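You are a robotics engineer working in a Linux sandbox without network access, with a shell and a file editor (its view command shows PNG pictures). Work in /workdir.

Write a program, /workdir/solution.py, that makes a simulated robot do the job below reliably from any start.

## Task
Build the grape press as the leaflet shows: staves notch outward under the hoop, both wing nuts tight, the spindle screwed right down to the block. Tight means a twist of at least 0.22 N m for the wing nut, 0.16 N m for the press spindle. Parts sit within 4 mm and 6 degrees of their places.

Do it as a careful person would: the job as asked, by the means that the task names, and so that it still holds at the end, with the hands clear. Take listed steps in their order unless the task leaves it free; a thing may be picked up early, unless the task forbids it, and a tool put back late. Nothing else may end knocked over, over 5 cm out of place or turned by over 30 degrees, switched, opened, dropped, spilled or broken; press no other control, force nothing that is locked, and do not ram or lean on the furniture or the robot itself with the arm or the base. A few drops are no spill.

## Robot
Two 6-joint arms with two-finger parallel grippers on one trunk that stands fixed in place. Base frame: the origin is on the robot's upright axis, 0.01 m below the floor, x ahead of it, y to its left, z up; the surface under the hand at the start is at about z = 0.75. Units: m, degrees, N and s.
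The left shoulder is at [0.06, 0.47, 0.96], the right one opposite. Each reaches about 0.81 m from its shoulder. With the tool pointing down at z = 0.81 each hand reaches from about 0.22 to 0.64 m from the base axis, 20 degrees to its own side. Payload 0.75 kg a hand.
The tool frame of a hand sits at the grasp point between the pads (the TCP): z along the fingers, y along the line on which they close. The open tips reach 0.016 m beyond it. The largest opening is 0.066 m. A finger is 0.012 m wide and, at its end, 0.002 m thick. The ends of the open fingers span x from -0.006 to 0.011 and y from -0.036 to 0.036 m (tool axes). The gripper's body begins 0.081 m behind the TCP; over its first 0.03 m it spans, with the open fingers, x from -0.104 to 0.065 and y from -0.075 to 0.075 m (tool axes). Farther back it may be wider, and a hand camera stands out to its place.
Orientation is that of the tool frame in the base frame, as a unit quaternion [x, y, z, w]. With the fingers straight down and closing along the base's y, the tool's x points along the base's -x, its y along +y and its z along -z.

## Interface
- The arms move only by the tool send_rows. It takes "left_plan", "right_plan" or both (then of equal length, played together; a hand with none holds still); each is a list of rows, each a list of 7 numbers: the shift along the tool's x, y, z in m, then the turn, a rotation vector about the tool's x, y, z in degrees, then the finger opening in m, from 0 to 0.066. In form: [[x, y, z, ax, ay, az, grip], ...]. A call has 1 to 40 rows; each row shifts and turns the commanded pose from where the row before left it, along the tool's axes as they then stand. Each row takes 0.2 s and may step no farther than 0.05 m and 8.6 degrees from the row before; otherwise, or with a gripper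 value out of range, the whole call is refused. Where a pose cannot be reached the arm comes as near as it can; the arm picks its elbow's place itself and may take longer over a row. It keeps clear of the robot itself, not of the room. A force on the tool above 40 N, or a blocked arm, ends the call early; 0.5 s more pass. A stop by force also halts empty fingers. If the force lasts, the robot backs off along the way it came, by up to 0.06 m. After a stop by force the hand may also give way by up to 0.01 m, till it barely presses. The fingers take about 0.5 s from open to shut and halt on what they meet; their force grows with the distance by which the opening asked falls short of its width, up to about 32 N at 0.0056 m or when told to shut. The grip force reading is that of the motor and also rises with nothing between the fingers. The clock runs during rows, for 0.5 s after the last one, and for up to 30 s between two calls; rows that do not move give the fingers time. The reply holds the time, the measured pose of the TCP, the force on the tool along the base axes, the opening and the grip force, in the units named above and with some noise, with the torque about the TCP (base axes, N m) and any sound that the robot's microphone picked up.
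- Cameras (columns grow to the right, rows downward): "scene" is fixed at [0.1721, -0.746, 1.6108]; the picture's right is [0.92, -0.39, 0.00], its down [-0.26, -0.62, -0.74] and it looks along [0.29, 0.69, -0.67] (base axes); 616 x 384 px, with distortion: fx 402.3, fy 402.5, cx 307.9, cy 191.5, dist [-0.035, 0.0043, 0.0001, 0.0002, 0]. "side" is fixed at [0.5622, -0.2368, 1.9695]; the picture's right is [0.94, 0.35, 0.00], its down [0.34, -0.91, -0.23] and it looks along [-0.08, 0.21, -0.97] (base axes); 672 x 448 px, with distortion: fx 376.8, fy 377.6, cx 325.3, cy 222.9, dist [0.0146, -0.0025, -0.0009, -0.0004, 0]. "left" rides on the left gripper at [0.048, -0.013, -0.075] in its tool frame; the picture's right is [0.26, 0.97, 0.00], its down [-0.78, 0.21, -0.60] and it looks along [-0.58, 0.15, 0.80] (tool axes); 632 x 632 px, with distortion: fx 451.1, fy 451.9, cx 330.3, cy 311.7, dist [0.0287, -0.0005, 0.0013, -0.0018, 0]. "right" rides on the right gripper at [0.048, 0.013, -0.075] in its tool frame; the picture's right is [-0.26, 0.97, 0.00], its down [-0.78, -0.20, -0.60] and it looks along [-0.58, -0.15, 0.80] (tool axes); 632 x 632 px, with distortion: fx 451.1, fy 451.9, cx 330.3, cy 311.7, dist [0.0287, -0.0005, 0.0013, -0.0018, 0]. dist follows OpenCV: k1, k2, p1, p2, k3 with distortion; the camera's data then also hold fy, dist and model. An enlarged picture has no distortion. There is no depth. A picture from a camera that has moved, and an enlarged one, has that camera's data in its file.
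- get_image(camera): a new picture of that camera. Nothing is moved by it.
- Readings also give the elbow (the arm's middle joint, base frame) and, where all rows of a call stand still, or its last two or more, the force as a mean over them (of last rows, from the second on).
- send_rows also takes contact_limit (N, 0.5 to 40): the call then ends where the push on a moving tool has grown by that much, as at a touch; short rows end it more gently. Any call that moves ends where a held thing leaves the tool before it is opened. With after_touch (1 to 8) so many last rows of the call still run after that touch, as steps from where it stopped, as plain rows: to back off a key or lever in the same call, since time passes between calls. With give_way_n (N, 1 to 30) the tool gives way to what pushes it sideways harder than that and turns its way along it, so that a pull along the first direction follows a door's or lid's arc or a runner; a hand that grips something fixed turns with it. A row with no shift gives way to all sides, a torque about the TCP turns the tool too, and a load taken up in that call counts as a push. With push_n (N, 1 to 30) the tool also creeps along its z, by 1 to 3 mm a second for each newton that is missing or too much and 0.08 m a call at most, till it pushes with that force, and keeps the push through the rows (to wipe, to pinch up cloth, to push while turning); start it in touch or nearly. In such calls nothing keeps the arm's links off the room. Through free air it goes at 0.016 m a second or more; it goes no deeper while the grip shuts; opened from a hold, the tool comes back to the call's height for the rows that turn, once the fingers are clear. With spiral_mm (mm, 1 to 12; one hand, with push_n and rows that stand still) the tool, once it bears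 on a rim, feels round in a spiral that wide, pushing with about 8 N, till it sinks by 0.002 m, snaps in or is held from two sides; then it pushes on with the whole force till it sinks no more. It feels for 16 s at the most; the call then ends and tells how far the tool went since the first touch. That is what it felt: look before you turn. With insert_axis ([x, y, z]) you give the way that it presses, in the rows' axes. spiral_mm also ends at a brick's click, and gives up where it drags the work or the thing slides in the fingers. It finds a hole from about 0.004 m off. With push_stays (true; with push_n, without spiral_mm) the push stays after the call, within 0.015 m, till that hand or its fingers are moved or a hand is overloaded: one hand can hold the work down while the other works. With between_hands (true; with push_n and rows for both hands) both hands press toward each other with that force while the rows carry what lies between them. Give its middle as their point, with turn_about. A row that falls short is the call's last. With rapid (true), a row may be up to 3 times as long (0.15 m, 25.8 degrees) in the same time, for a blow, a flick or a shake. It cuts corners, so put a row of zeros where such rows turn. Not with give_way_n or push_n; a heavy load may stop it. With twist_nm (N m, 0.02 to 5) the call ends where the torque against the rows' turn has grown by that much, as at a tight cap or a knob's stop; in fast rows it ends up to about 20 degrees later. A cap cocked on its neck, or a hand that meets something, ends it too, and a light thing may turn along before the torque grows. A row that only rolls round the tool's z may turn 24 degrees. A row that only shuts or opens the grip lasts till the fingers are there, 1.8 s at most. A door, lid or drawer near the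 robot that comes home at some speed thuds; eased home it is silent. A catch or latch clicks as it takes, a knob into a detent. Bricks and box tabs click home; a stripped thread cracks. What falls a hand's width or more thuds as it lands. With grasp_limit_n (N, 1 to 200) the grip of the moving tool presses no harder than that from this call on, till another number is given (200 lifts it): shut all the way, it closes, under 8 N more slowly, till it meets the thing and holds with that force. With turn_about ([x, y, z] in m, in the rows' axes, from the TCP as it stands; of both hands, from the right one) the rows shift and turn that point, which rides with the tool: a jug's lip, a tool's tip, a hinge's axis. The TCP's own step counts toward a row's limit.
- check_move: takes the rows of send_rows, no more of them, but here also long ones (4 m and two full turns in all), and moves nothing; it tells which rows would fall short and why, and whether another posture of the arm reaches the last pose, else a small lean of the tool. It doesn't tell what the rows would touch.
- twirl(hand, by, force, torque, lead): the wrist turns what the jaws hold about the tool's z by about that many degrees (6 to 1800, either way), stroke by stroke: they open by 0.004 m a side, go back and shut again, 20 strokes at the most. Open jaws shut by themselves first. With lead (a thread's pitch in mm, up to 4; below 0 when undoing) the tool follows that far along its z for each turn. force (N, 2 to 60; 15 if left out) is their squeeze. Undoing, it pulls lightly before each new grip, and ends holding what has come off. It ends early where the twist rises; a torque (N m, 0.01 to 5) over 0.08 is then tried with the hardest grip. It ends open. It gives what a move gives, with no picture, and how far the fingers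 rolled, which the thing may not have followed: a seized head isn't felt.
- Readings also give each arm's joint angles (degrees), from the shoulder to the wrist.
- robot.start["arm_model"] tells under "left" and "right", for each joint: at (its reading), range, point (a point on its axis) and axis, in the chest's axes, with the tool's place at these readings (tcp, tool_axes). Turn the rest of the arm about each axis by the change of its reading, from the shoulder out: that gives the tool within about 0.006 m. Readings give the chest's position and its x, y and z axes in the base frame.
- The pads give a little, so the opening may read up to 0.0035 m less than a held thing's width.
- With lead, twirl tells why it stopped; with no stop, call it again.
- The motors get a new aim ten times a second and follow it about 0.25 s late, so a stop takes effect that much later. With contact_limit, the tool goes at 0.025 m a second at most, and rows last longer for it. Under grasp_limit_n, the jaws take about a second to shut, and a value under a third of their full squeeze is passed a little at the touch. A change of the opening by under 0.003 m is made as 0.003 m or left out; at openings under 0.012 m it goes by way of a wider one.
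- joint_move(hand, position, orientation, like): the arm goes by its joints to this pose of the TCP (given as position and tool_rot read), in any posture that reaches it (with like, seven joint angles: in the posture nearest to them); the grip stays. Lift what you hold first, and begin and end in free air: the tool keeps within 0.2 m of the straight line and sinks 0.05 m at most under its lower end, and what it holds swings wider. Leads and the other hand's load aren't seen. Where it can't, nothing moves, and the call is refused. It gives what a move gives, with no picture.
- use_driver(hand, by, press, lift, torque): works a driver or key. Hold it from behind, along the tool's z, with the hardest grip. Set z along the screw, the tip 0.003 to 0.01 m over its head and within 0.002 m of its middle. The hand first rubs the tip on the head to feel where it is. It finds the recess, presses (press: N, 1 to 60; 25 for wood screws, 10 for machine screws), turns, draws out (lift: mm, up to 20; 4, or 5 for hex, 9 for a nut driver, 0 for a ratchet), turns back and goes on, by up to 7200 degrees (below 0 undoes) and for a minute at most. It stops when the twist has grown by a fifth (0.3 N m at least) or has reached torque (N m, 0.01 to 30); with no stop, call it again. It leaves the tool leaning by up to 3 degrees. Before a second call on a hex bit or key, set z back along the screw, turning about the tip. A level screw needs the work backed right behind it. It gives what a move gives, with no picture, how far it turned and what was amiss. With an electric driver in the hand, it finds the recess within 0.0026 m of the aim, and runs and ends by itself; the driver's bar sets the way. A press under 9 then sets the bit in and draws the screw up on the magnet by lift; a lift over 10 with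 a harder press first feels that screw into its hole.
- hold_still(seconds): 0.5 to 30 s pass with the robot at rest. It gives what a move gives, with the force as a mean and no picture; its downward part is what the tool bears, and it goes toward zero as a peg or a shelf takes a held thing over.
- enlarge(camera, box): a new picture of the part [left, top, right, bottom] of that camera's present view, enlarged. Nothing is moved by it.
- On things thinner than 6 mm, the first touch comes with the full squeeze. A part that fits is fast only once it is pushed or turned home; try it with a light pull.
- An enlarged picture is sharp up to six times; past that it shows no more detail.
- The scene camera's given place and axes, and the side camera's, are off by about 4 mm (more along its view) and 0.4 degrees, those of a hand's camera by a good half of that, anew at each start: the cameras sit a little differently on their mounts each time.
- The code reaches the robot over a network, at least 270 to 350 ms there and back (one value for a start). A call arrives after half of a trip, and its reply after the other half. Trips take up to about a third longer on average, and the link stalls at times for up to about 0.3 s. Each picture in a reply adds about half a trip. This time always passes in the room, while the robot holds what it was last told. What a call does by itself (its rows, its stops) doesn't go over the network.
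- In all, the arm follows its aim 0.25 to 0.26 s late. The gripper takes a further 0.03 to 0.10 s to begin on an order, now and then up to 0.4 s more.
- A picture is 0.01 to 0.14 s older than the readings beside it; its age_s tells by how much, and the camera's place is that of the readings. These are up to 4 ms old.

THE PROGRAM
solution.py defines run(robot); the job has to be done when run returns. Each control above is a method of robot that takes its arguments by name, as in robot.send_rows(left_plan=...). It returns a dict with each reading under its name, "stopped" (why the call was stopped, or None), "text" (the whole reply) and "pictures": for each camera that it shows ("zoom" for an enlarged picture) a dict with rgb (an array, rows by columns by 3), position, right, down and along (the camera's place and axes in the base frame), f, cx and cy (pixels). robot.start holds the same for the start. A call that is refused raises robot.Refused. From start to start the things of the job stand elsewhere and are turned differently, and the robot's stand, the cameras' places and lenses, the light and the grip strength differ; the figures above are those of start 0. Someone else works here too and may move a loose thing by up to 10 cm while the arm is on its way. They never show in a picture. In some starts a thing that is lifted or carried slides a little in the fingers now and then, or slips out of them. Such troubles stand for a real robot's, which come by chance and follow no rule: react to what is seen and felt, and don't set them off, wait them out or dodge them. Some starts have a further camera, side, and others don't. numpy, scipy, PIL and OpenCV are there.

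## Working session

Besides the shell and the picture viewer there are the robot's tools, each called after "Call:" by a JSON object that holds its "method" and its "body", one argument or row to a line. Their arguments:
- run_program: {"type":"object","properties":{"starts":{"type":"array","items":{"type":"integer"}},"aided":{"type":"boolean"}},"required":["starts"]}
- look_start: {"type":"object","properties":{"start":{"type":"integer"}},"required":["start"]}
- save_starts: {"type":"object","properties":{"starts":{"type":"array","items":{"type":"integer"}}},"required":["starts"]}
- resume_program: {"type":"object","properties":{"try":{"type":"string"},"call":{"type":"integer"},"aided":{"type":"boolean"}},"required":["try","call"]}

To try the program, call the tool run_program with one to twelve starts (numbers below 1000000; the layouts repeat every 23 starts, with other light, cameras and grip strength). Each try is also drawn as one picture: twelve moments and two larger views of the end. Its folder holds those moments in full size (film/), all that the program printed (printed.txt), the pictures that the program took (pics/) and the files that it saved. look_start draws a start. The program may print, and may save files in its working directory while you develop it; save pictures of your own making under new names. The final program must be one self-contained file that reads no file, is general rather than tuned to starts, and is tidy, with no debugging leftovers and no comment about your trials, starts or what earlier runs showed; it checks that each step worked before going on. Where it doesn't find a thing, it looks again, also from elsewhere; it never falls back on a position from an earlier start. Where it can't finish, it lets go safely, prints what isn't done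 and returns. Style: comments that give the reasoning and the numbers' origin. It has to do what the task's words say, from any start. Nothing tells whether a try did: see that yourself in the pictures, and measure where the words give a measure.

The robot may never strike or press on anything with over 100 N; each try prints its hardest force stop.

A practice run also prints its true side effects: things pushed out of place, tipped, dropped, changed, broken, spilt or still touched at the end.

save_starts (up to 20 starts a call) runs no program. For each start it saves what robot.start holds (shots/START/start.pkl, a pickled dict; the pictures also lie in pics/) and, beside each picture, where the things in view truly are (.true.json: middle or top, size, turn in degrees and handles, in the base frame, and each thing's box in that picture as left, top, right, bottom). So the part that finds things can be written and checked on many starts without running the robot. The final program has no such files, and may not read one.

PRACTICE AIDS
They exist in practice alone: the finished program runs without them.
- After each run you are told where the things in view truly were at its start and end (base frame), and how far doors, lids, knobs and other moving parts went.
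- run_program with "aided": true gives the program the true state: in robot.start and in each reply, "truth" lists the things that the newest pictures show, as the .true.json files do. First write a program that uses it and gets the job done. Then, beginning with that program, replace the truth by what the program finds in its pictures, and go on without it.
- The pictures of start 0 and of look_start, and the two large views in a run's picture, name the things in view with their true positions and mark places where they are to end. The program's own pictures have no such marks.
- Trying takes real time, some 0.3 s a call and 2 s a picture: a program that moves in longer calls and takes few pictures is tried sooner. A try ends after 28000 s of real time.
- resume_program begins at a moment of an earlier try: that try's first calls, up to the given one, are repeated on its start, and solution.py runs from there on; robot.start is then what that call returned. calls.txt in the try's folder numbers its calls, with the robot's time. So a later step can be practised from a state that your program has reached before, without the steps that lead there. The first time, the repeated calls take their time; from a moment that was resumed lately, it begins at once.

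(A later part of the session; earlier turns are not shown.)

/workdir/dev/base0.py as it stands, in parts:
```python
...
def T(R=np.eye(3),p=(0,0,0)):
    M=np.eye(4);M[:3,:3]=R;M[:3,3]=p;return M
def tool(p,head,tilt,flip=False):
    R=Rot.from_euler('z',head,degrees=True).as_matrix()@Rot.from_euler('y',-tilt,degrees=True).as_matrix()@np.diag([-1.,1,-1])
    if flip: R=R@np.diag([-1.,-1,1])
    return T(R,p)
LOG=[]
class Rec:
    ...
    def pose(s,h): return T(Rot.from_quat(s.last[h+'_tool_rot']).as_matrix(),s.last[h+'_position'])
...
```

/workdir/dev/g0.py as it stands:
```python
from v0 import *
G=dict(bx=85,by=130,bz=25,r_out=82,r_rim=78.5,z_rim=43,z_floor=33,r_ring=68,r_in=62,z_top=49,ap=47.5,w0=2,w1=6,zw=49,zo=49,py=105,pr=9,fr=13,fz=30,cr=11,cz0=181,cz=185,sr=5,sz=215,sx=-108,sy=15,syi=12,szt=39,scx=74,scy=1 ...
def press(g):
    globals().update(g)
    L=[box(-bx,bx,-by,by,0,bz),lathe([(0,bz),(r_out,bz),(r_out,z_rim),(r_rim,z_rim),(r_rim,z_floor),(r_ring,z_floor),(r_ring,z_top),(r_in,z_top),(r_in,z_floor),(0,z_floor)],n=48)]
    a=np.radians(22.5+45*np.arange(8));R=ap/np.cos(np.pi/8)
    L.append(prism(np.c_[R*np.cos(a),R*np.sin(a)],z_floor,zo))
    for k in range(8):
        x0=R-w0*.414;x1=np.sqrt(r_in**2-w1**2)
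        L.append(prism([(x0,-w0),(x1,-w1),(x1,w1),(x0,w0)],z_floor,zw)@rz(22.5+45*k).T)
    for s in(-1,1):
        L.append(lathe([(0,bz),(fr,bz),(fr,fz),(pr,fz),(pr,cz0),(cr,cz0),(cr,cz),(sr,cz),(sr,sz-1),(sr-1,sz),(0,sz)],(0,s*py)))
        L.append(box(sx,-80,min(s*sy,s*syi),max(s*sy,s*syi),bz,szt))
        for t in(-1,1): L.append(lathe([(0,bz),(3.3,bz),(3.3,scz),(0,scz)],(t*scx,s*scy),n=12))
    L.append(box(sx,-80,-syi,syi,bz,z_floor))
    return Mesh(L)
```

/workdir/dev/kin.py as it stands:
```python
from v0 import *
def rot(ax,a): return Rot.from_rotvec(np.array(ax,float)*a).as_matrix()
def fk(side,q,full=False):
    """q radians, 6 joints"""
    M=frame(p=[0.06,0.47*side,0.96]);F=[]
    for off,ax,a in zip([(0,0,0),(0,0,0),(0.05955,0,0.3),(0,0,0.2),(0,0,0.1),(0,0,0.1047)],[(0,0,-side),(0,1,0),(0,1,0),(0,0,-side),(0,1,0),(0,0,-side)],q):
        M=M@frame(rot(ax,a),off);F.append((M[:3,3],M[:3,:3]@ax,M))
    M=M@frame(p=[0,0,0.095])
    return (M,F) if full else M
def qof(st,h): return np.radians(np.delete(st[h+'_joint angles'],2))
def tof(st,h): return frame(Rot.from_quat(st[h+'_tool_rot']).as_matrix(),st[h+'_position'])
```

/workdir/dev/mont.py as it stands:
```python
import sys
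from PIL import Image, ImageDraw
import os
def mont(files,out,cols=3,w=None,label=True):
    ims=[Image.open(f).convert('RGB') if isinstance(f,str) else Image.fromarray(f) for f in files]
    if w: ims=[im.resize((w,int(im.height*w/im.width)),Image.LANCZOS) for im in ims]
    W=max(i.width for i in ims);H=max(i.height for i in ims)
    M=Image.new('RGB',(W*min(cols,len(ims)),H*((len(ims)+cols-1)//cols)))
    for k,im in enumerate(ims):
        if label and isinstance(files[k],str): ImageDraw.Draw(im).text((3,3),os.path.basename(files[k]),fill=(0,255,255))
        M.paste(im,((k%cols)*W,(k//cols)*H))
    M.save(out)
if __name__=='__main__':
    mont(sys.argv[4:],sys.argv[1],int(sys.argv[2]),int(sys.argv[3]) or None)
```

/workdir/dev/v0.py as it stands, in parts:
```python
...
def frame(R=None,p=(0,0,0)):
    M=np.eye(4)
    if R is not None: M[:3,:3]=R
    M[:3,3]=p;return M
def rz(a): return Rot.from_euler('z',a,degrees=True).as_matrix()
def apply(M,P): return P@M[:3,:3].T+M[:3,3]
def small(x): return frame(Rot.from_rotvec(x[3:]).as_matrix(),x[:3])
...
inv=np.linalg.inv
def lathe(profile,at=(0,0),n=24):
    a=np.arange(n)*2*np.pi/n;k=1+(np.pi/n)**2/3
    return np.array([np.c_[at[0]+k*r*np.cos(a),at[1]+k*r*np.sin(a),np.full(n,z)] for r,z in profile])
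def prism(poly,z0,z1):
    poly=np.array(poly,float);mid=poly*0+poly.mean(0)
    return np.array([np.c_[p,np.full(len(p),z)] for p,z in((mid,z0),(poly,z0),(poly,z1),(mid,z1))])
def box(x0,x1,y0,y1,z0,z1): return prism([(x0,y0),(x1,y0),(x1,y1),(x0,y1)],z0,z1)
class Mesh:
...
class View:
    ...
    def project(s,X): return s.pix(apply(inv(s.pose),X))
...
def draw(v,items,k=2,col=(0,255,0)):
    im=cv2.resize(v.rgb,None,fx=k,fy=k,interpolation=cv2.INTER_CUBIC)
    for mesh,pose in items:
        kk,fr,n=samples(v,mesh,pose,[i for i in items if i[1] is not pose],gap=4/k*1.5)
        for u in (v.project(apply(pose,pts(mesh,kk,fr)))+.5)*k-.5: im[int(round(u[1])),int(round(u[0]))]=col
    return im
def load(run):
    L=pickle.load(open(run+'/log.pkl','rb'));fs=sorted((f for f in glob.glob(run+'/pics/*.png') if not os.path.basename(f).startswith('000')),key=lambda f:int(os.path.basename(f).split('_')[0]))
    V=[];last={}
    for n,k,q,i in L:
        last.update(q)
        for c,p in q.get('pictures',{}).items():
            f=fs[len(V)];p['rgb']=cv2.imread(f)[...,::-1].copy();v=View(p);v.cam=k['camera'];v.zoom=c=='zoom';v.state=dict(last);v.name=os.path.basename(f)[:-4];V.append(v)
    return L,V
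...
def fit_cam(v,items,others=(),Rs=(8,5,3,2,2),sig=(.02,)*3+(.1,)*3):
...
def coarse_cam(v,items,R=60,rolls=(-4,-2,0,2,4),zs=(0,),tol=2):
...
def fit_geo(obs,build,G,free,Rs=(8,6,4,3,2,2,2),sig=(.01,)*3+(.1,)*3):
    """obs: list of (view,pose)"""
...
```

View /tmp/m.png

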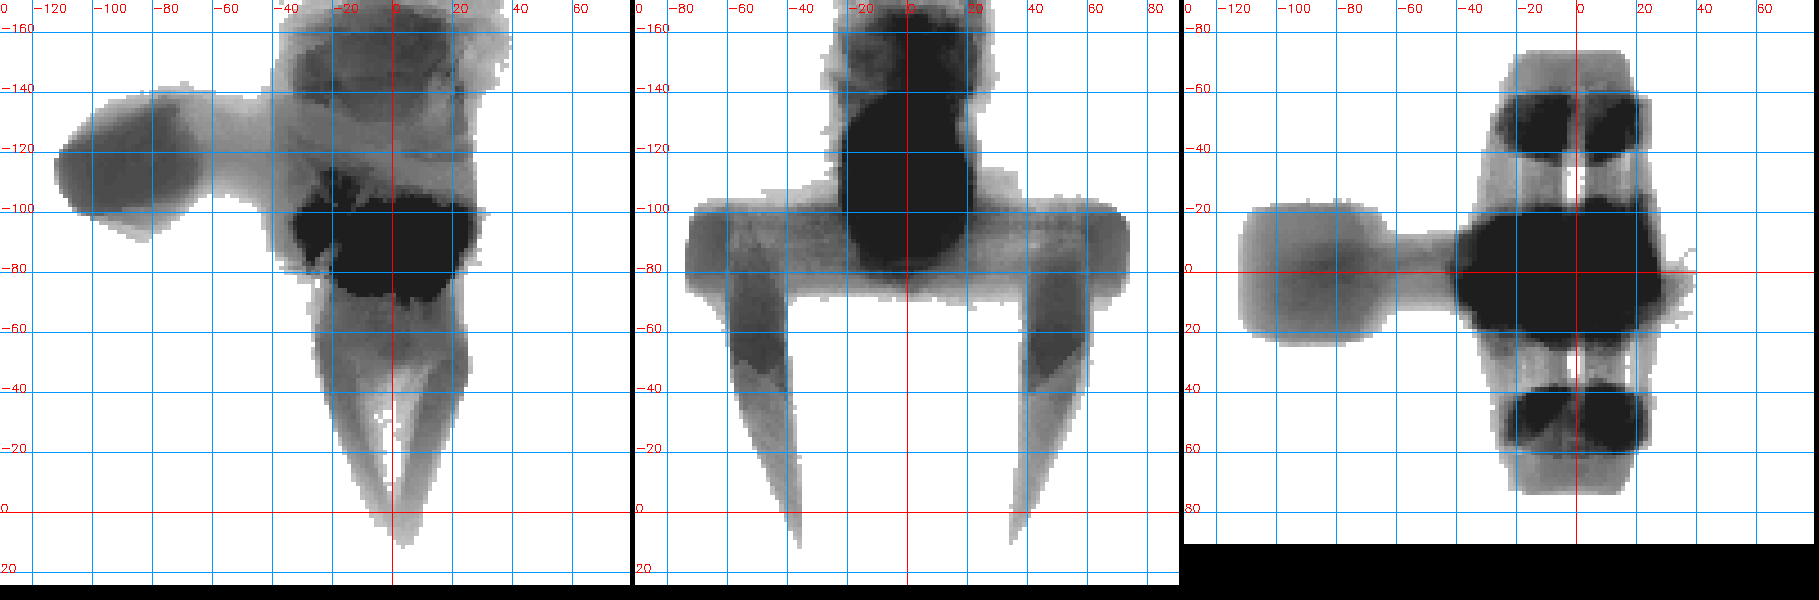

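```bash
cd /workdir && cat >> dev/g0.py <<'E'
def stave(g):
    def sec(xo,R,wo):
        y=np.linspace(-wo,wo,7);return [(g['xi'],g['wi']),(g['xi'],-g['wi'])]+[(xo-R+np.sqrt(R*R-t*t),t) for t in y]
    a=prism(sec(g['xo'],g['R'],g['wo']),0,g['z1']);b=prism(sec(g['xt'],g['Rt'],g['wt']),g['z1'],g['z2'])
    return Mesh([np.concatenate([a[:3],b[1:]])])
def hoop(g):
    L=[lathe([(g['ri'],0),(g['ro'],0),(g['ro'],g['h']),(g['ri'],g['h']),(g['ri'],0),(g['ro'],0)],n=48)]
    for a in(0,180): L.append(box(-g['w'],g['w'],g['ro']-.5,g['l'],g['z0'],g['z1'])@rz(a).T)
    return Mesh(L)
def plate(g): return Mesh([lathe([(0,0),(g['r'],0),(g['r'],g['t']),(g['k'],g['t']),(g['k'],g['c']),(g['k2'],g['h']),(0,g['h'])],n=36)])
def block(g): return Mesh([lathe([(0,0),(g['r'],0),(g['r'],g['c']),(g['r2'],g['t']),(g['d'],g['t']),(g['d'],g['h']),(0,g['h'])],n=32)])
def beam(g):
    L=[box(-g['l'],g['l'],-g['w'],g['w'],0,g['t']),lathe([(0,g['t']),(g['r'],g['t']),(g['r'],g['h']),(g['cs'],g['h']),(g['b'],g['hc']),(g['b'],g['t'])])]
    for s in(-1,1): L.append(lathe([(g['hr']+.1,g['t']+.05),(g['hr'],g['t']+.05),(g['hr'],0)],(s*g['hx'],0)))
    return Mesh(L)
def nut(g):
    L=[lathe([(g['b'],0),(g['r0'],0),(g['r1'],g['h']),(g['b'],g['h']),(g['b'],0)])]
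    w=prism([(g[f'x{i}'],g[f'z{i}']) for i in range(6)],-g['t'],g['t'])[...,[0,2,1]]*[1,-1,1]
    return Mesh(L+[w,w@rz(180).T])
def spindle(g):
    a=np.arange(36)*np.pi/18
    k=lathe([(0,g['z0']),(g['r0'],g['z0']),(g['r1'],g['z1']),(g['r2'],g['z2']),(g['r3'],g['z3']),(0,g['z3'])],n=36)
    k[...,:2]*=(1-g['lobe']/52*(1-np.cos(6*a)))[:,None]
    return Mesh([k,lathe([(0,0),(g['rt'],0),(g['rs'],g['zt']),(g['rs'],g['z0'])],n=16)])
PG={'oak stave':(stave,dict(xi=-7,wi=17.3,xo=7,R=61.5,wo=17.3,z1=81,xt=2,Rt=56,wt=17.3,z2=95),['xi','z2']),
'iron hoop':(hoop,dict(ri=57.5,ro=62.5,h=14,w=4,l=83,z0=0,z1=14),['ro']),
'pressing plate':(plate,dict(r=45,t=11,k=11,c=39,k2=9.5,h=41),['r']),
'pressing block':(block,dict(r=23,c=81,r2=20,t=84,d=14,h=85),['h']),
'press beam':(beam,dict(l=125,w=18,t=16,r=16,h=22,cs=9,b=7,hc=20,hr=5.7,hx=105),['l']),
'wing nut':(nut,dict(b=5.2,r0=10.5,r1=9,h=13,t=2.3,x0=9,z0=3,x1=18,z1=8,x2=21,z2=16,x3=21,z3=23,x4=15,z4=23,x5=8,z5=13),['r0']),
'press spindle':(spindle,dict(z0=67,r0=22,z1=70,r1=26,z2=80,r2=26,z3=83,r3=22,lobe=3,rt=4,rs=6.3,zt=3),['z3'])}
E
cat > /tmp/t5.py <<'E'
import sys;sys.path.insert(0,'/workdir/dev')
from g0 import *
from mont import mont
import copy
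G,R=pickle.load(open('/workdir/dev/fit1.pkl','rb'))
def crop(v,X,r):
    u=v.project(X);z=apply(inv(v.pose),X)[2];k=int(r*v.f/z)+22;w=copy.copy(v)
    a=np.clip((u-k).astype(int),0,None);b=(u+k).astype(int)
    w.rgb=v.rgb[a[1]:b[1],a[0]:b[0]];w.img=v.img[a[1]:b[1],a[0]:b[0]];w.c=v.c-a;w.size=np.array(w.rgb.shape[1::-1]);w.zoom=True;w.read=v.pose.copy();return w
data={s:load(f'/workdir/runs/008_start{s}') for s in(13,22)}
for s,(L,V) in data.items():
    fx={}
    for i in(2,14):
        V[i].pose=R[s][1][i][2];fit_cam(V[i],[(press(G),R[s][0])],sig=(.004,)*3+(.01,)*3);fx[V[i].cam]=V[i].pose
    for v,d in zip(V,R[s][1]): v.pose=fx.get(v.cam,d[2])
ims=[]
for nm,(f,g,fix) in PG.items():
    obs=[];m=f(g)
    for s,(L,V) in data.items():
        for t in L[0][2]['truth']:
            if t['name']!=nm: continue
            c=np.array(t['centre']);r=np.linalg.norm(t['size'])/2
            Ps=[frame(rz(t['yaw']),c-[0,0,t['size'][2]/2])]
            if t['tilt']: Ps=[frame(Rot.from_euler('ZYZ',[t['yaw']+a,t['tilt'],30],degrees=True).as_matrix(),c)@frame(p=[0,0,-.0415]) for a in range(0,360,4)]
            for v in V[2:]:
                z=apply(inv(v.pose),c)[2];u=v.project(c);k=r*v.f/z*.6
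                if z<0 or z/v.f>0.00085 or (u<k).any() or (u>v.size-k).any(): continue
                w=crop(v,c,r)
                if len(Ps)>1:
                    sc=[coarse_cam(copy.copy(w),[(m,P)],R=14,tol=2) for P in Ps];Ps=[Ps[np.argmax(sc)]];print('spindle az',np.argmax(sc)*4)
                P=Ps[0];s1=coarse_cam(w,[(m,P)],R=14,tol=1);s2=fit_cam(w,[(m,P)],Rs=(3,2,2),sig=(.002*(1+3*z),)*3+(.02,)*3)
                if s2>.25: obs.append((s2*(v.f/z)**.5,w,P))
    obs=[o[1:] for o in sorted(obs,key=lambda o:-o[0])[:24]];obs=obs[:max(6,int(len(obs)*.7))]
    print(nm);fit_geo(obs,f,g,[k for k in g if k not in fix],Rs=(5,4,4,3,3,3,2,2,2),sig=(.02,.02,.001)+(.05,)*3)
    ims+=[draw(v,[(f(g),P)],300/v.size[0]) for v,P in obs[:3]]
mont([i[:300] for i in ims[:3]+ims[15:]],'/tmp/m.png',5)
E
export OMP_NUM_THREADS=1; rm /tmp/m.png; python3 /tmp/t5.py
```

```text
oak stave
{'xi': -7.0, 'wi': 17.04, 'xo': 6.57, 'R': 58.29, 'wo': 17.09, 'z1': 81.1, 'xt': 0.99, 'Rt': 54.37, 'wt': 17.13, 'z2': 95.0} [0.77 0.78 0.83 0.77 0.75 0.72 0.79 0.75 0.83 0.72 0.6  0.84 0.8  0.61 0.64 0.73]
iron hoop
{'ri': 58.62, 'ro': 62.5, 'h': 13.95, 'w': 3.83, 'l': 82.16, 'z0': 0.23, 'z1': 13.81} [0.82 0.83 0.86 0.81 0.38]
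pressing plate
{'r': 45.0, 't': 10.83, 'k': 11.95, 'c': 24.06, 'k2': 10.01, 'h': 39.89} [0.88 0.84 0.89 0.91 0.8  0.88 0.88 0.9  0.87 0.84 0.79 0.75 0.8  0.8  0.71 0.7 ]
pressing block
{'r': 22.72, 'c': 78.26, 'r2': 20.87, 't': 82.82, 'd': 13.99, 'h': 85.0} [0.78 0.86 0.81 0.78 0.82 0.75 0.81 0.82 0.73 0.83 0.74 0.76 0.67 0.8  0.75 0.84]
press beam
{'l': 125.0, 'w': 17.95, 't': 15.64, 'r': 16.01, 'h': 21.77, 'cs': 8.79, 'b': 7.47, 'hc': 17.64, 'hr': 5.57, 'hx': 105.08} [0.92 0.91 0.92 0.78 0.9 ]
wing nut
{'b': 5.09, 'r0': 10.5, 'r1': 9.0, 'h': 12.74, 't': 2.2, 'x0': 8.66, 'z0': 3.62, 'x1': 19.88, 'z1': 10.36, 'x2': 20.49, 'z2': 11.36, 'x3': 20.63, 'z3': 22.37, 'x4': 13.84, 'z4': 22.46, 'x5': 7.45, 'z5': 12.36} [0.88 0.87 0.82 0.84 0.86 0.8  0.86 0.89 0.84 0.87 0.8  0.85 0.83 0.89 0.86 0.83]
spindle az 180
spindle az 264
press spindle
{'z0': 70.6, 'r0': 24.6, 'z1': 71.09, 'r1': 26.27, 'z2': 80.91, 'r2': 26.47, 'z3': 83.0, 'r3': 25.99, 'lobe': 3.41, 'rt': -3.14, 'rs': 5.97, 'zt': 4.61} [0.7  0.73 0.74 0.82 0.77 0.58 0.59 0.61 0.69 0.77 0.66 0.79]
```

View /tmp/m.png

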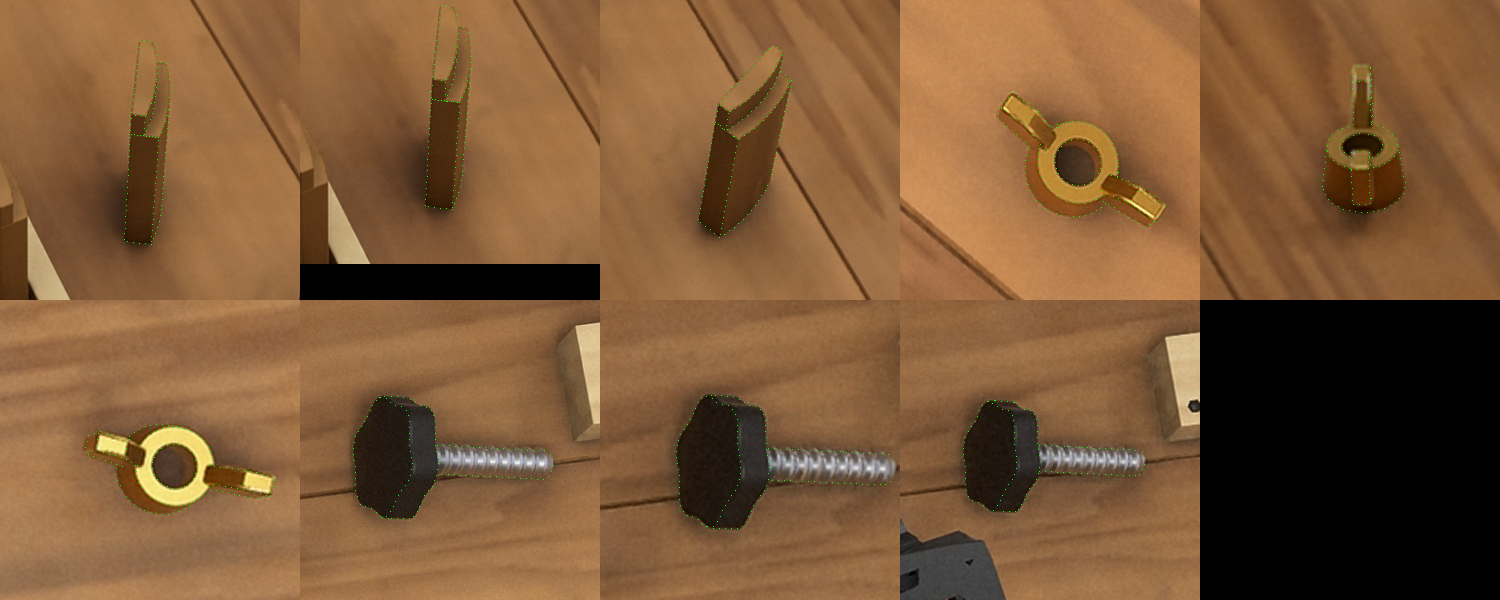

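```bash
cd /workdir && cat >> dev/base0.py <<'E'
def rot(ax,a): return Rot.from_rotvec(np.array(ax,float)*a).as_matrix()
def fk(side,q,full=False):
    M=T(p=[0.06,0.47*side,0.96]);F=[]
    for off,ax,a in zip([(0,0,0),(0,0,0),(0.05955,0,0.3),(0,0,0.2),(0,0,0.1),(0,0,0.1047)],[(0,0,-side),(0,1,0),(0,1,0),(0,0,-side),(0,1,0),(0,0,-side)],q):
        M=M@T(rot(ax,a),off);F.append((M[:3,3],M[:3,:3]@ax,M))
    M=M@T(p=[0,0,0.095])
    return (M,F) if full else M
E
cat dev/base0.py > solution.py; cat >> solution.py <<'E'
def run(robot):
    r=Rec(robot)
    cmd={h:r.pose(h) for h in('left','right')}
    def jm(h,B):
        q=r.joint_move(hand=h,position=B[:3,3].tolist(),orientation=Rot.from_matrix(B[:3,:3]).as_quat().tolist()); cmd[h]=B
    def play(Q,tag):
        P={}
        for h,side in(('left',1),('right',-1)):
            P[h+'_plan']=[]
            for q in Q[h]:
                B=fk(side,np.radians(q));D=np.linalg.inv(cmd[h])@B;cmd[h]=B
                P[h+'_plan'].append([*D[:3,3].tolist(),*Rot.from_matrix(D[:3,:3]).as_rotvec(degrees=True).tolist(),0.066])
        r.send_rows(**P);LOG[-1][2]['qc']={h:Q[h][-1] for h in Q};LOG[-1][2]['tag']=tag
    q0={'left':np.array([30,52,38,10,45,10.]),'right':np.array([20,58,26,-25,30,30.])}
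    for h,side in(('left',1),('right',-1)): jm(h,fk(side,np.radians(q0[h])));print(r.last['text'][:400])
    q={h:q0[h].copy() for h in q0};rng=np.random.default_rng(1)
    pat=np.array([1,1,-1,1,1,1])
    for d in [.15]*20+[-.15]*30+[.15]*22:
        for h in q: q[h]=q[h]+d*pat
        play({h:[q[h]] for h in q},'step')
    for n,amp in((1,2.5),(3,2.5),(8,2.5)):
      for i in range(16):
        Q={}
        for h in q:
            t=q0[h]-np.sign(q[h]-q0[h])*rng.uniform(.4,1,6)*amp*rng.choice([1,1,1,-1],6)*[.6,.5,.7,.6,.6,.6];Q[h]=[q[h]+(t-q[h])*(k+1)/n for k in range(n)];q[h]=t
        try: play(Q,f'r{n}')
        except robot.Refused as e: print(e);pickle.dump(LOG,open('log.pkl','wb'));return
        if i%4==0: play({h:[q[h]] for h in q},'wait')
    pickle.dump(LOG,open('log.pkl','wb'))
E
```

```text
(no output)
```

Call:
{"method": "run_program", "body": {
  "starts": [9],
  "aided": true
}}

```text
start 9: the program ran to its end; ended at 89 s after 75 calls; force stops 2, the hardest at 40 N; side effects: none; picture: runs/009_start9/film.png
truly, at the start (base frame, m): oak stave middle [0.45, 0.428, 0.779], turned -70.0 degrees; oak stave middle [0.45, 0.325, 0.779], turned -176.0 degrees; oak stave middle [0.323, 0.195, 0.779], turned 117.0 degrees; oak stave middle [0.327, 0.09, 0.779], turned -102.0 degrees; oak stave middle [0.575, 0.451, 0.779], turned -11.0 degrees; oak stave middle [0.54, 0.331, 0.779], turned -176.0 degrees; oak stave middle [0.544, 0.266, 0.779], turned -176.0 degrees; oak stave middle [0.548, 0.201, 0.779], turned -176.0 degrees; iron hoop middle [0.667, 0.342, 0.739], turned 96.0 degrees; pressing plate middle [0.349, -0.121, 0.752], turned -97.0 degrees; pressing block middle [0.618, -0.254, 0.774], turned 16.0 degrees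; press beam middle [0.766, -0.377, 0.743], turned 24.0 degrees; wing nut middle [0.446, -0.207, 0.743], turned -132.0 degrees; wing nut middle [0.397, -0.326, 0.743], turned -60.0 degrees; press spindle middle [0.493, -0.31, 0.749], turned 174.0 degrees
truly, at the end (base frame, m): oak stave middle [0.45, 0.428, 0.779], turned -70.0 degrees; oak stave middle [0.45, 0.325, 0.779], turned -176.0 degrees; oak stave middle [0.323, 0.195, 0.779], turned 117.0 degrees; oak stave middle [0.327, 0.09, 0.779], turned -102.0 degrees; oak stave middle [0.575, 0.451, 0.779], turned -11.0 degrees; oak stave middle [0.54, 0.331, 0.779], turned -176.0 degrees; oak stave middle [0.544, 0.266, 0.779], turned -176.0 degrees; oak stave middle [0.548, 0.201, 0.779], turned -176.0 degrees; iron hoop middle [0.667, 0.342, 0.739], turned 96.0 degrees; pressing plate middle [0.349, -0.121, 0.752], turned -97.0 degrees; pressing block middle [0.618, -0.254, 0.774], turned 16.0 degrees; press beam middle [0.766, -0.377, 0.743], turned 24.0 degrees; wing nut middle [0.446, -0.207, 0.743], turned -132.0 degrees; wing nut middle [0.397, -0.326, 0.743], turned -60.0 degrees; press spindle middle [0.493, -0.31, 0.749], turned 174.0 degrees; leaflet middle [0.781, -0.032, 0.865], turned -82.0 degrees
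clock: 1.9
left_position: [0.6627, 0.0929, 0.9448]
left_tool_rot: [0.126, 0.919, -0.2, 0.315]
left_contact_force: [-28.7, 16.6, -2.9]
left_torque: [0.27, 0.29, -0.07]
left_finger_gap: 0.066
left_gripper_force: 0.1
left_joint angles: [30.1, 52.6, 0.0, 38.5, 9.8, 46.1, 10.4]
left_elbow: [0.2979, 0.3322, 1.0951]
right_position: [0.3486, -0.065, 1.0315]
right_tool_rot: [-0.001, 1.0, -0.005, -0.003]
ri
clock: 4.3
left_position: [0.6642, 0.0922, 0.9466]
left_tool_rot: [0.127, 0.917, -0.201, 0.32]
left_contact_force: [-15.1, 8.7, 0.7]
left_torque: [0.13, 0.02, 0.02]
left_finger_gap: 0.066
left_gripper_force: 0.1
left_joint angles: [30.1, 52.7, 0.0, 38.3, 9.8, 45.5, 10.2]
left_elbow: [0.298, 0.332, 1.094]
right_position: [0.7928, -0.2476, 1.013]
right_tool_rot: [-0.026, 0.834, 0.047, 0.55]
right_co
row 1 steps farther than a row can; nothing moved
```

```bash
cd /workdir && cat >> dev/kin.py <<'E'
def qfine(st,h):
    side=1 if h=='left' else -1;q=qof(st,h);T,F=fk(side,q,True);p=T[:3,3]
    J=np.array([np.cross(a,p-o) for o,a,_ in F]).T;E=np.array([np.cross(a,F[2][0]-o)*(j<2) for j,(o,a,_) in enumerate(F)]).T
    A=np.vstack([np.eye(6)/5e-4,J/1e-4,E/1e-4]);b=np.r_[np.zeros(6),(st[h+'_position']-p)/1e-4,(st[h+'_elbow']-F[2][0])/1e-4]
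    x=np.linalg.lstsq(A,b,rcond=None)[0]
    return q+x,b-A@x
E
cat > /tmp/t6.py <<'E'
import sys;sys.path.insert(0,'/workdir/dev')
from kin import *
np.set_printoptions(precision=2)
L=pickle.load(open(sys.argv[1]+'/log.pkl','rb'))
S=[q for n,k,q,i in L if 'qc' in q]
print([ (i,q['stopped']) for n,k,q,i in L if q['stopped']])
print(np.array([qfine(q,'left')[1] for q in S]).std(0),np.array([qfine(q,'left')[1] for q in S]).mean(0))
im=np.full((600,1500,3),255,np.uint8)
for hi,h in enumerate(('left','right')):
    Q=np.array([np.degrees(qfine(q,h)[0]) for q in S if q['tag']=='step']);C=np.array([q['qc'][h] for q in S if q['tag']=='step'])
    for j in range(6):
        o=np.array([125+250*j,150+300*hi]);c0=C[:,j].mean()
        cv2.line(im,o-[120,0],o+[120,0],(200,200,200));cv2.line(im,o-[120,100],o+[120,-100],(200,200,255))
        p=(o+np.c_[(C[:,j]-c0)*45,(C[:,j]-Q[:,j])*-100]).astype(np.int32);cv2.polylines(im,[p],False,(0,0,0))
        for a in p: cv2.circle(im,a,2,(255,0,0),-1)
cv2.imwrite('/tmp/m.png',im)
E
python3 /tmp/t6.py runs/009_start9
```

```text
[(39, 'stopped in row 1 (left hand): the force on the tool passed its limit at 40 N (the readings are from after the stop); the commanded pose is now the measured one'), (52, 'stopped in row 1 (left hand): the force on the tool passed its limit at 40 N (the readings are from after the stop); the commanded pose is now the measured one')]
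[0.93 0.97 1.   0.64 0.49 0.   0.98 0.91 0.71 2.49 2.67 1.96] [ 0.04 -0.43  0.02  0.05  0.35  0.    0.59 -0.32 -0.25  0.1  -0.22  0.31]
```

View /tmp/m.png

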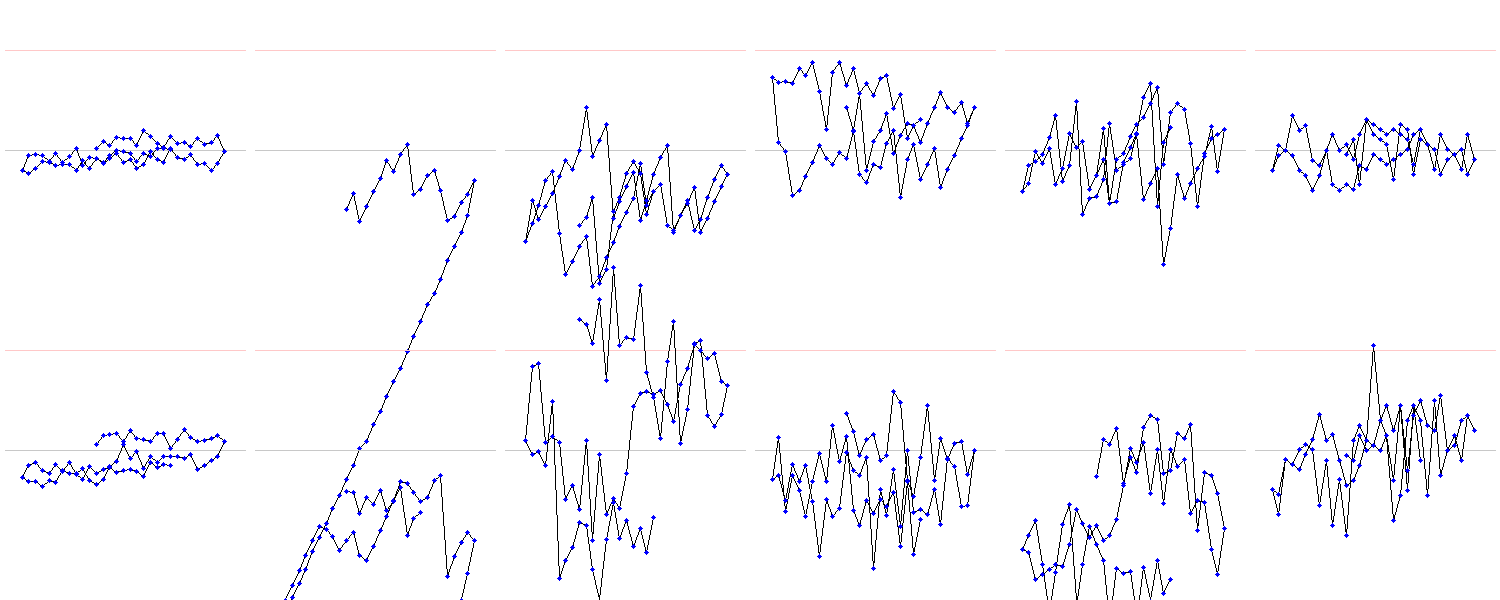

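```bash
cd /workdir && cat > /tmp/t7.py <<'E'
import sys;sys.path.insert(0,'/workdir/dev')
from kin import *
np.set_printoptions(precision=2)
L=pickle.load(open(sys.argv[1]+'/log.pkl','rb'))
S=[q for n,k,q,i in L if 'qc' in q]
f=lambda a,n=2:' '.join(f'{x:.{n}f}' for x in a)
for h,side,rg in(('left',1,range(12,42)),('right',-1,range(10,34))):
  for i in rg:
    q=S[i];Q=np.degrees(qfine(q,h)[0]);C=fk(side,np.radians(q['qc'][h]))
    print(i,f(Q),'|',f((tof(q,h)-C)[:3,3]*1000,1),'|',f(q[h+'_contact_force'],0),[k for k in q if 'reach' in k] or '')
print(S[10]['text'][-300:])
E
python3 /tmp/t7.py runs/009_start9; python3 dev/mont.py /tmp/m.png 2 0 runs/009_start9/film/0[37]*
```

```text
12 31.88 54.21 37.16 11.68 46.48 11.90 | -0.5 2.4 -10.6 | -9 6 1 
13 32.02 54.30 37.14 11.68 46.69 12.10 | -0.5 3.0 -11.3 | -8 5 2 
14 32.22 54.66 36.58 11.68 47.19 12.50 | -0.7 2.8 -11.5 | -27 18 -3 
15 32.29 55.11 35.81 11.97 47.96 12.50 | -0.4 3.0 -12.0 | -32 19 -4 
16 32.50 55.21 35.75 12.17 47.59 12.60 | -0.1 2.1 -10.8 | 11 -7 6 
17 32.62 55.23 35.86 12.22 47.58 12.90 | 0.1 2.5 -10.8 | -13 9 1 
18 32.71 55.30 35.89 12.59 47.70 12.70 | -0.0 3.0 -10.9 | -25 17 -2 
19 33.01 55.31 35.92 12.58 47.79 13.10 | -1.0 2.0 -10.6 | -6 5 2 
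20 32.98 55.50 35.66 12.61 48.07 13.10 | -2.4 0.1 -12.6 | -33 20 -3 
21 32.91 55.53 36.00 12.58 47.47 12.70 | -2.4 -0.9 -15.2 | 2 -1 3 
22 32.69 55.51 36.02 12.61 47.61 12.60 | -2.9 -0.4 -16.4 | -24 15 -3 
23 32.54 55.50 36.03 12.59 47.58 12.40 | -2.9 -0.9 -17.4 | 3 -2 3 
24 32.30 55.55 36.01 12.62 47.59 12.10 | -2.7 -0.5 -18.7 | -11 6 -1 
25 32.20 55.54 36.01 12.08 47.59 12.30 | -2.5 0.0 -19.8 | -16 10 -2 
26 32.02 55.50 36.25 12.10 47.19 11.90 | -2.2 -0.3 -21.3 | 19 -13 4 
27 31.78 55.51 36.21 12.10 47.58 11.70 | -2.7 0.6 -23.0 | -20 14 -5 
28 31.78 55.52 35.92 11.59 47.79 11.90 | -3.2 -0.3 -22.7 | -8 5 -1 
29 31.60 55.51 36.56 11.59 46.69 11.30 | -1.9 -0.6 -26.1 | 24 -15 4 
30 31.37 55.53 36.55 11.82 46.68 11.10 | -1.9 -0.8 -27.1 | 1 -1 -2 
31 31.35 55.51 36.54 11.01 46.70 11.50 | -2.1 -0.6 -28.2 | 14 -8 0 
32 31.24 55.51 37.64 10.99 45.89 11.00 | -3.2 -0.4 -35.6 | 27 -16 -0 
33 31.00 55.51 37.61 11.08 45.99 10.80 | -3.2 0.0 -36.5 | -12 7 -7 
34 30.87 55.50 37.61 10.89 45.90 10.60 | -3.1 -0.3 -37.3 | 22 -13 -0 
35 30.63 55.51 37.63 10.92 45.80 10.30 | -2.7 -0.0 -38.4 | 16 -11 -4 
36 30.54 55.44 38.26 10.69 45.18 10.30 | -2.9 0.0 -41.8 | 20 -12 4 
37 30.44 55.45 38.21 10.12 45.60 10.40 | -3.8 0.5 -43.9 | -20 12 -5 
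38 30.23 55.44 38.09 10.23 45.62 10.10 | -3.7 0.3 -43.8 | -1 1 -0 
39 30.19 55.45 38.07 10.03 45.48 10.00 | -3.8 -0.9 -44.6 | 8 -5 1 
40 29.95 55.43 38.10 10.00 45.49 9.70 | -3.5 -0.2 -45.7 | 3 -2 -1 
41 29.90 55.43 39.12 9.79 44.21 9.70 | -3.6 -0.7 -51.5 | 28 -16 2 
10 21.48 60.08 25.11 -22.89 31.89 31.20 | -0.1 -1.8 -13.0 | -28 -14 -1 
11 21.78 60.31 24.93 -23.12 32.01 31.50 | -0.2 -0.7 -13.6 | -25 -13 -1 
12 21.84 60.42 25.02 -23.50 31.79 32.40 | 0.6 -2.0 -13.6 | 10 4 4 
13 21.89 60.41 25.00 -22.59 31.98 31.60 | 0.2 -2.1 -13.1 | -26 -13 -2 
14 22.12 60.50 25.03 -22.87 32.00 32.50 | -0.2 -1.6 -13.2 | -18 -11 2 
15 22.31 61.66 23.11 -22.50 33.20 32.40 | 0.7 -1.8 -15.2 | 8 4 4 
16 22.46 61.62 23.61 -22.52 32.78 32.40 | 0.7 -1.5 -16.0 | -19 -11 -1 
17 22.58 61.62 23.32 -22.39 32.96 32.80 | 0.8 -1.7 -13.0 | -9 -5 1 
18 22.71 61.68 23.20 -21.90 33.29 32.50 | 0.6 -1.9 -12.9 | 9 4 5 
19 22.91 61.91 22.90 -21.99 33.79 32.80 | 0.2 -2.1 -13.6 | -27 -14 -0 
20 22.91 62.09 22.31 -21.59 34.10 32.50 | -0.5 0.3 -13.6 | -22 -11 -0 
21 22.81 62.20 22.44 -21.73 33.69 32.40 | -0.2 1.2 -16.1 | -15 -7 1 
22 22.70 62.27 23.38 -22.29 33.07 32.50 | -0.3 1.9 -24.0 | 1 1 0 
23 22.59 62.37 23.46 -22.52 32.90 32.40 | -0.3 2.1 -26.6 | 18 10 1 
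24 22.29 62.24 23.68 -22.00 32.89 31.70 | -0.1 1.2 -28.3 | -17 -9 -4 
25 22.18 62.41 24.39 -22.51 32.20 31.90 | 0.1 1.8 -35.6 | 26 13 -0 
26 22.02 62.39 24.41 -22.40 32.12 31.70 | -0.0 1.9 -36.6 | 20 10 -0 
27 21.86 62.40 24.79 -22.60 31.79 31.30 | 0.2 2.0 -40.1 | -1 0 -5 
28 21.71 62.43 24.25 -22.73 32.19 31.30 | 0.6 1.4 -38.3 | 16 8 -2 
29 21.63 62.43 25.40 -23.49 31.49 31.70 | 0.1 1.9 -46.6 | 4 2 -7 
30 21.42 62.42 24.70 -22.88 31.79 30.90 | 0.5 2.1 -43.2 | -4 -0 -5 
31 21.38 62.28 25.45 -23.61 31.12 31.00 | 0.4 3.1 -46.6 | 33 16 -2 
32 21.06 62.09 25.43 -23.29 31.17 30.60 | 1.2 1.6 -45.6 | 20 10 -4 
33 20.98 62.09 25.68 -23.70 30.89 30.60 | 0.9 2.2 -47.7 | 34 16 -2 
0.0, 25.1, -22.9, 31.9, 31.2]
right_elbow: [0.3299, -0.3641, 1.0582]
left joints allow a turn about the tool's z of: [180.0, -160.0]
right joints allow a turn about the tool's z of: [140.0, -200.0]
chest position: [0.0002, -0.0, 0.9601]
chest axes: [[1.0, 0.0, 0.0], [0.0, 1.0, 0.0], [0.0, 0.0, 1.0]]
```

View /tmp/m.png

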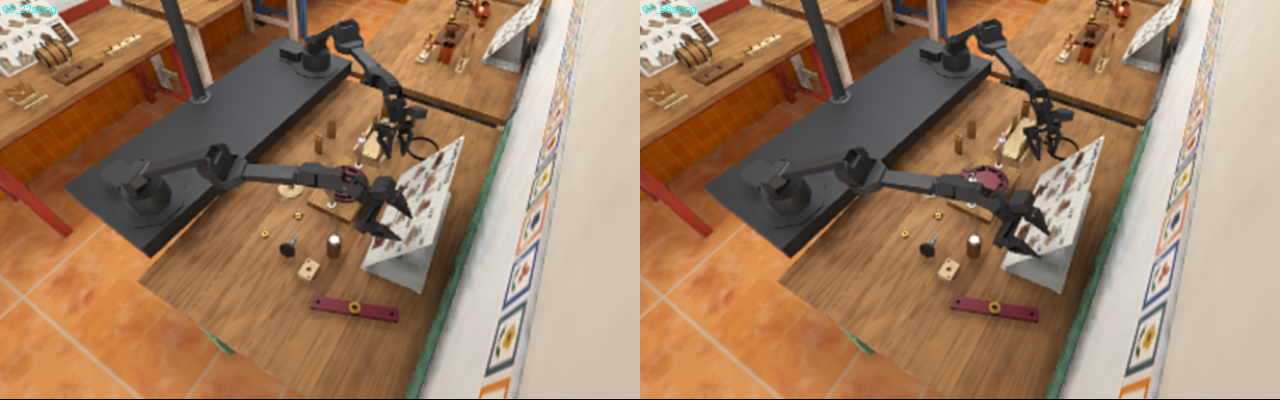

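```bash
cd /workdir && cat >> dev/kin.py <<'E'
def jac(side,q):
    T,F=fk(side,q,True);return np.array([np.r_[np.cross(a,T[:3,3]-o),a] for o,a,_ in F]).T
def ik(side,T,q):
    for i in range(20):
        M=fk(side,q);e=np.r_[(T-M)[:3,3],Rot.from_matrix(T[:3,:3]@M[:3,:3].T).as_rotvec()];q=q+np.linalg.solve(jac(side,q),e)
    return q
def tau(st,h,key='_contact_force'): return jac(1 if h=='left' else -1,qof(st,h)).T@np.r_[st[h+key],st[h+'_torque']]
def plot(panels,out='/tmp/m.png',cols=6,w=250,h=230):
    im=np.full((h*((len(panels)+cols-1)//cols),w*cols,3),255,np.uint8)
    for k,(title,*series) in enumerate(panels):
        A=np.vstack([np.c_[x,y] for x,y in series]);lo,hi=A.min(0),A.max(0)+1e-9;o=np.array([k%cols*w+8,k//cols*h+h-18])
        for (x,y),c in zip(series,[(200,0,0),(0,0,220),(0,150,0),(0,140,200),(150,0,150),(0,0,0)]*3):
            p=(o+(np.c_[x,y]-lo)/(hi-lo)*[w-20,-(h-38)]).astype(np.int32);cv2.polylines(im,[p],False,(190,190,190))
            for a in p: cv2.circle(im,a,2,c,-1)
        cv2.putText(im,f'{title} y {lo[1]:.2f}..{hi[1]:.2f}',o+[0,-h+31],0,.42,(0,0,0));cv2.putText(im,f'x {lo[0]:.2f}..{hi[0]:.2f}',o+[60,13],0,.42,(0,0,0))
    cv2.imwrite(out,im)
E
cat > /tmp/t7.py <<'E'
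import sys;sys.path.insert(0,'/workdir/dev')
from kin import *
L=pickle.load(open('runs/009_start9/log.pkl','rb'))
S=[q for n,k,q,i in L if 'qc' in q][:36];P=[]
for h in('left','right'):
    E=np.array([q['qc'][h]-np.degrees(qfine(q,h)[0]) for q in S]);T=np.array([tau(q,h) for q in S])
    P+=[(f'{h}{j}',(E[:,j],-T[:,j])) for j in range(6)]
L=pickle.load(open('runs/007_start0/log.pkl','rb'));E=[];T=[];cmd=None
for n,k,q,i in L:
    if n=='joint_move': cmd=frame(Rot.from_quat(k['orientation']).as_matrix(),k['position'])
    if n=='send_rows' and cmd is not None:
        for r in k['right_plan']: cmd=cmd@small(np.r_[r[:3],np.radians(r[3:6])])
        Q=qfine(q,'right')[0];E.append(np.degrees(ik(-1,cmd,Q)-Q));T.append(tau(q,'right'))
E=np.array(E);T=np.array(T)
P+=[(f'a{j}',(E[:63,j],-T[:63,j]),(E[63:,j],-T[63:,j])) for j in range(6)]
plot(P)
E
python3 /tmp/t7.py
```

```text
(no output)
```

View /tmp/m.png

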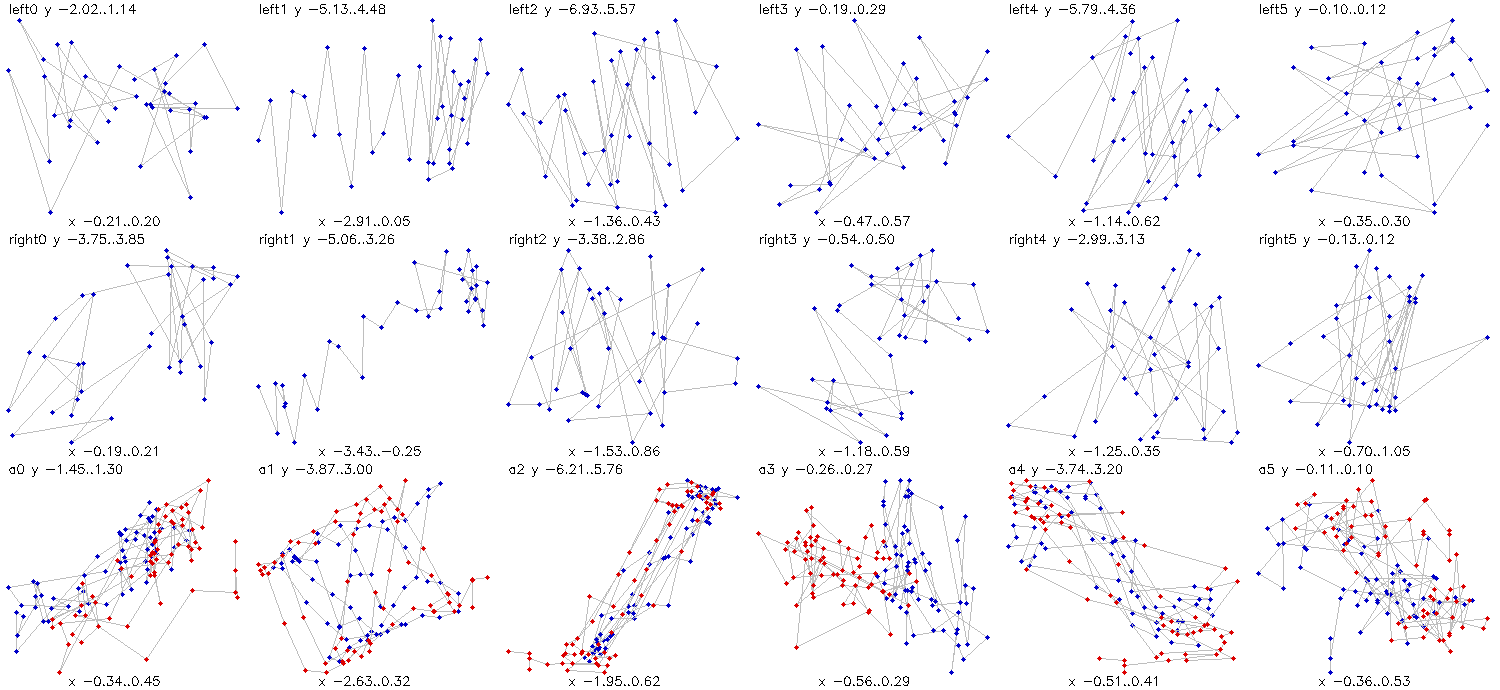

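```bash
cd /workdir && cat dev/base0.py > solution.py; cat >> solution.py <<'E'
def run(robot):
    r=Rec(robot)
    cmd={h:r.pose(h) for h in('left','right')}
    def jm(h,B):
        q=r.joint_move(hand=h,position=B[:3,3].tolist(),orientation=Rot.from_matrix(B[:3,:3]).as_quat().tolist()); cmd[h]=B
    def play(D,tag):
        P={}
        for h in cmd:
            P[h+'_plan']=[]
            for d in D:
                d=np.array(d)/1000;cmd[h]=T(p=d)@cmd[h]
                P[h+'_plan'].append([*(d@cmd[h][:3,:3]).tolist(),0,0,0,0.066])
        r.send_rows(**P);LOG[-1][2]['c']=dict(cmd);LOG[-1][2]['tag']=tag
    jm('left',tool([0.74,0.47,0.93],0,45));jm('right',tool([0.785,-0.47,0.90],0,45))
    for i in range(5): play([[0,0,0]],'zero')
    for d in [-2]*8+[4]*20+[-4]*16+[-1]*8: play([[0,0,d]],'z')
    for d in [-1]*10+[1]*14+[-1]*8: play([[d,0,0]],'x')
    for d in [-1]*10+[1]*14+[-1]*8: play([[0,d,0]],'y')
    for i in range(6):
        play([[0,0,20]]*4,'up');play([[0,0,-20]]*4,'fast')
    for i in range(6):
        play([[0,0,20]]*4,'up');play([[0,0,-20]]*3+[[0,0,-2]]*10,'slow')
    pickle.dump(LOG,open('log.pkl','wb'))
E
cat > /tmp/t7.py <<'E'
import sys;sys.path.insert(0,'/workdir/dev')
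from kin import *
np.set_printoptions(precision=1)
L=pickle.load(open(sorted(glob.glob('runs/*/log.pkl'))[-1],'rb'))
print([ (i,q['stopped']) for n,k,q,i in L if q['stopped']])
P=[]
for h,side in(('left',1),('right',-1)):
  for tag in('zero','z','x','y','up','fast','slow'):
    S=[q for n,k,q,i in L if q.get('tag')==tag];E=np.array([(tof(q,h)-q['c'][h])[:3,3]*1000 for q in S]);i=np.arange(len(S))
    Q=np.array([qfine(q,h)[0] for q in S]);C=np.degrees([ik(side,s['c'][h],q) for s,q in zip(S,Q)]);Q=np.degrees(Q)
    if tag in 'xyz':
        A=np.array([q[h+'_position'] for q in S])*1000;F=np.array([q[h+'_contact_force'] for q in S])
        P+=[(h[0]+tag+' exy',(i,E[:,0]),(i,E[:,1])),('z',(i,A[:,2]),(i,A[:,2]-E[:,2]))]+[(f'q{j}',(i,Q[:,j]),(i,C[:,j])) for j in((0,3,4) if tag=='y' else (1,2,4))]+[('F',(i,F[:,0]),(i,F[:,1]),(i,F[:,2]))]
    else: print(h,tag,*E)
plot(P,h=170)
E
```

```text
(no output)
```

Call:
{"method": "run_program", "body": {
  "starts": [13],
  "aided": true
}}

```text
start 13: the program ran to its end; ended at 188 s after 147 calls; force stops 0; side effects: none; picture: runs/010_start13/film.png
truly, at the start (base frame, m): oak stave middle [0.308, 0.388, 0.796], turned 118.0 degrees; oak stave middle [0.421, 0.319, 0.796], turned -176.0 degrees; oak stave middle [0.352, 0.303, 0.796], turned 153.0 degrees; oak stave middle [0.43, 0.189, 0.796], turned -176.0 degrees; oak stave middle [0.524, 0.436, 0.796], turned 28.0 degrees; oak stave middle [0.511, 0.325, 0.796], turned -176.0 degrees; oak stave middle [0.515, 0.261, 0.796], turned -176.0 degrees; oak stave middle [0.495, 0.152, 0.796], turned 70.0 degrees; iron hoop middle [0.683, 0.299, 0.755], turned -29.0 degrees; pressing plate middle [0.397, -0.207, 0.769], turned -27.0 degrees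; pressing block middle [0.639, -0.106, 0.791], turned 154.0 degrees; press beam middle [0.688, -0.31, 0.759], turned -86.0 degrees; wing nut middle [0.28, -0.227, 0.76], turned -108.0 degrees; wing nut middle [0.471, -0.401, 0.76], turned -1.0 degrees; press spindle middle [0.537, -0.277, 0.766], turned -91.0 degrees
truly, at the end (base frame, m): oak stave middle [0.308, 0.388, 0.796], turned 118.0 degrees; oak stave middle [0.421, 0.319, 0.796], turned -176.0 degrees; oak stave middle [0.352, 0.303, 0.796], turned 153.0 degrees; oak stave middle [0.43, 0.189, 0.796], turned -176.0 degrees; oak stave middle [0.524, 0.436, 0.796], turned 28.0 degrees; oak stave middle [0.511, 0.325, 0.796], turned -176.0 degrees; oak stave middle [0.515, 0.261, 0.796], turned -176.0 degrees; oak stave middle [0.495, 0.152, 0.796], turned 70.0 degrees; iron hoop middle [0.683, 0.299, 0.755], turned -29.0 degrees; pressing plate middle [0.397, -0.207, 0.769], turned -27.0 degrees; pressing block middle [0.639, -0.106, 0.791], turned 154.0 degrees; press beam middle [0.688, -0.31, 0.759], turned -86.0 degrees; wing nut middle [0.28, -0.227, 0.76], turned -108.0 degrees; wing nut middle [0.471, -0.401, 0.76], turned -1.0 degrees; press spindle middle [0.537, -0.277, 0.766], turned -91.0 degrees; leaflet middle [0.81, -0.038, 0.881], turned -87.0 degrees
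```

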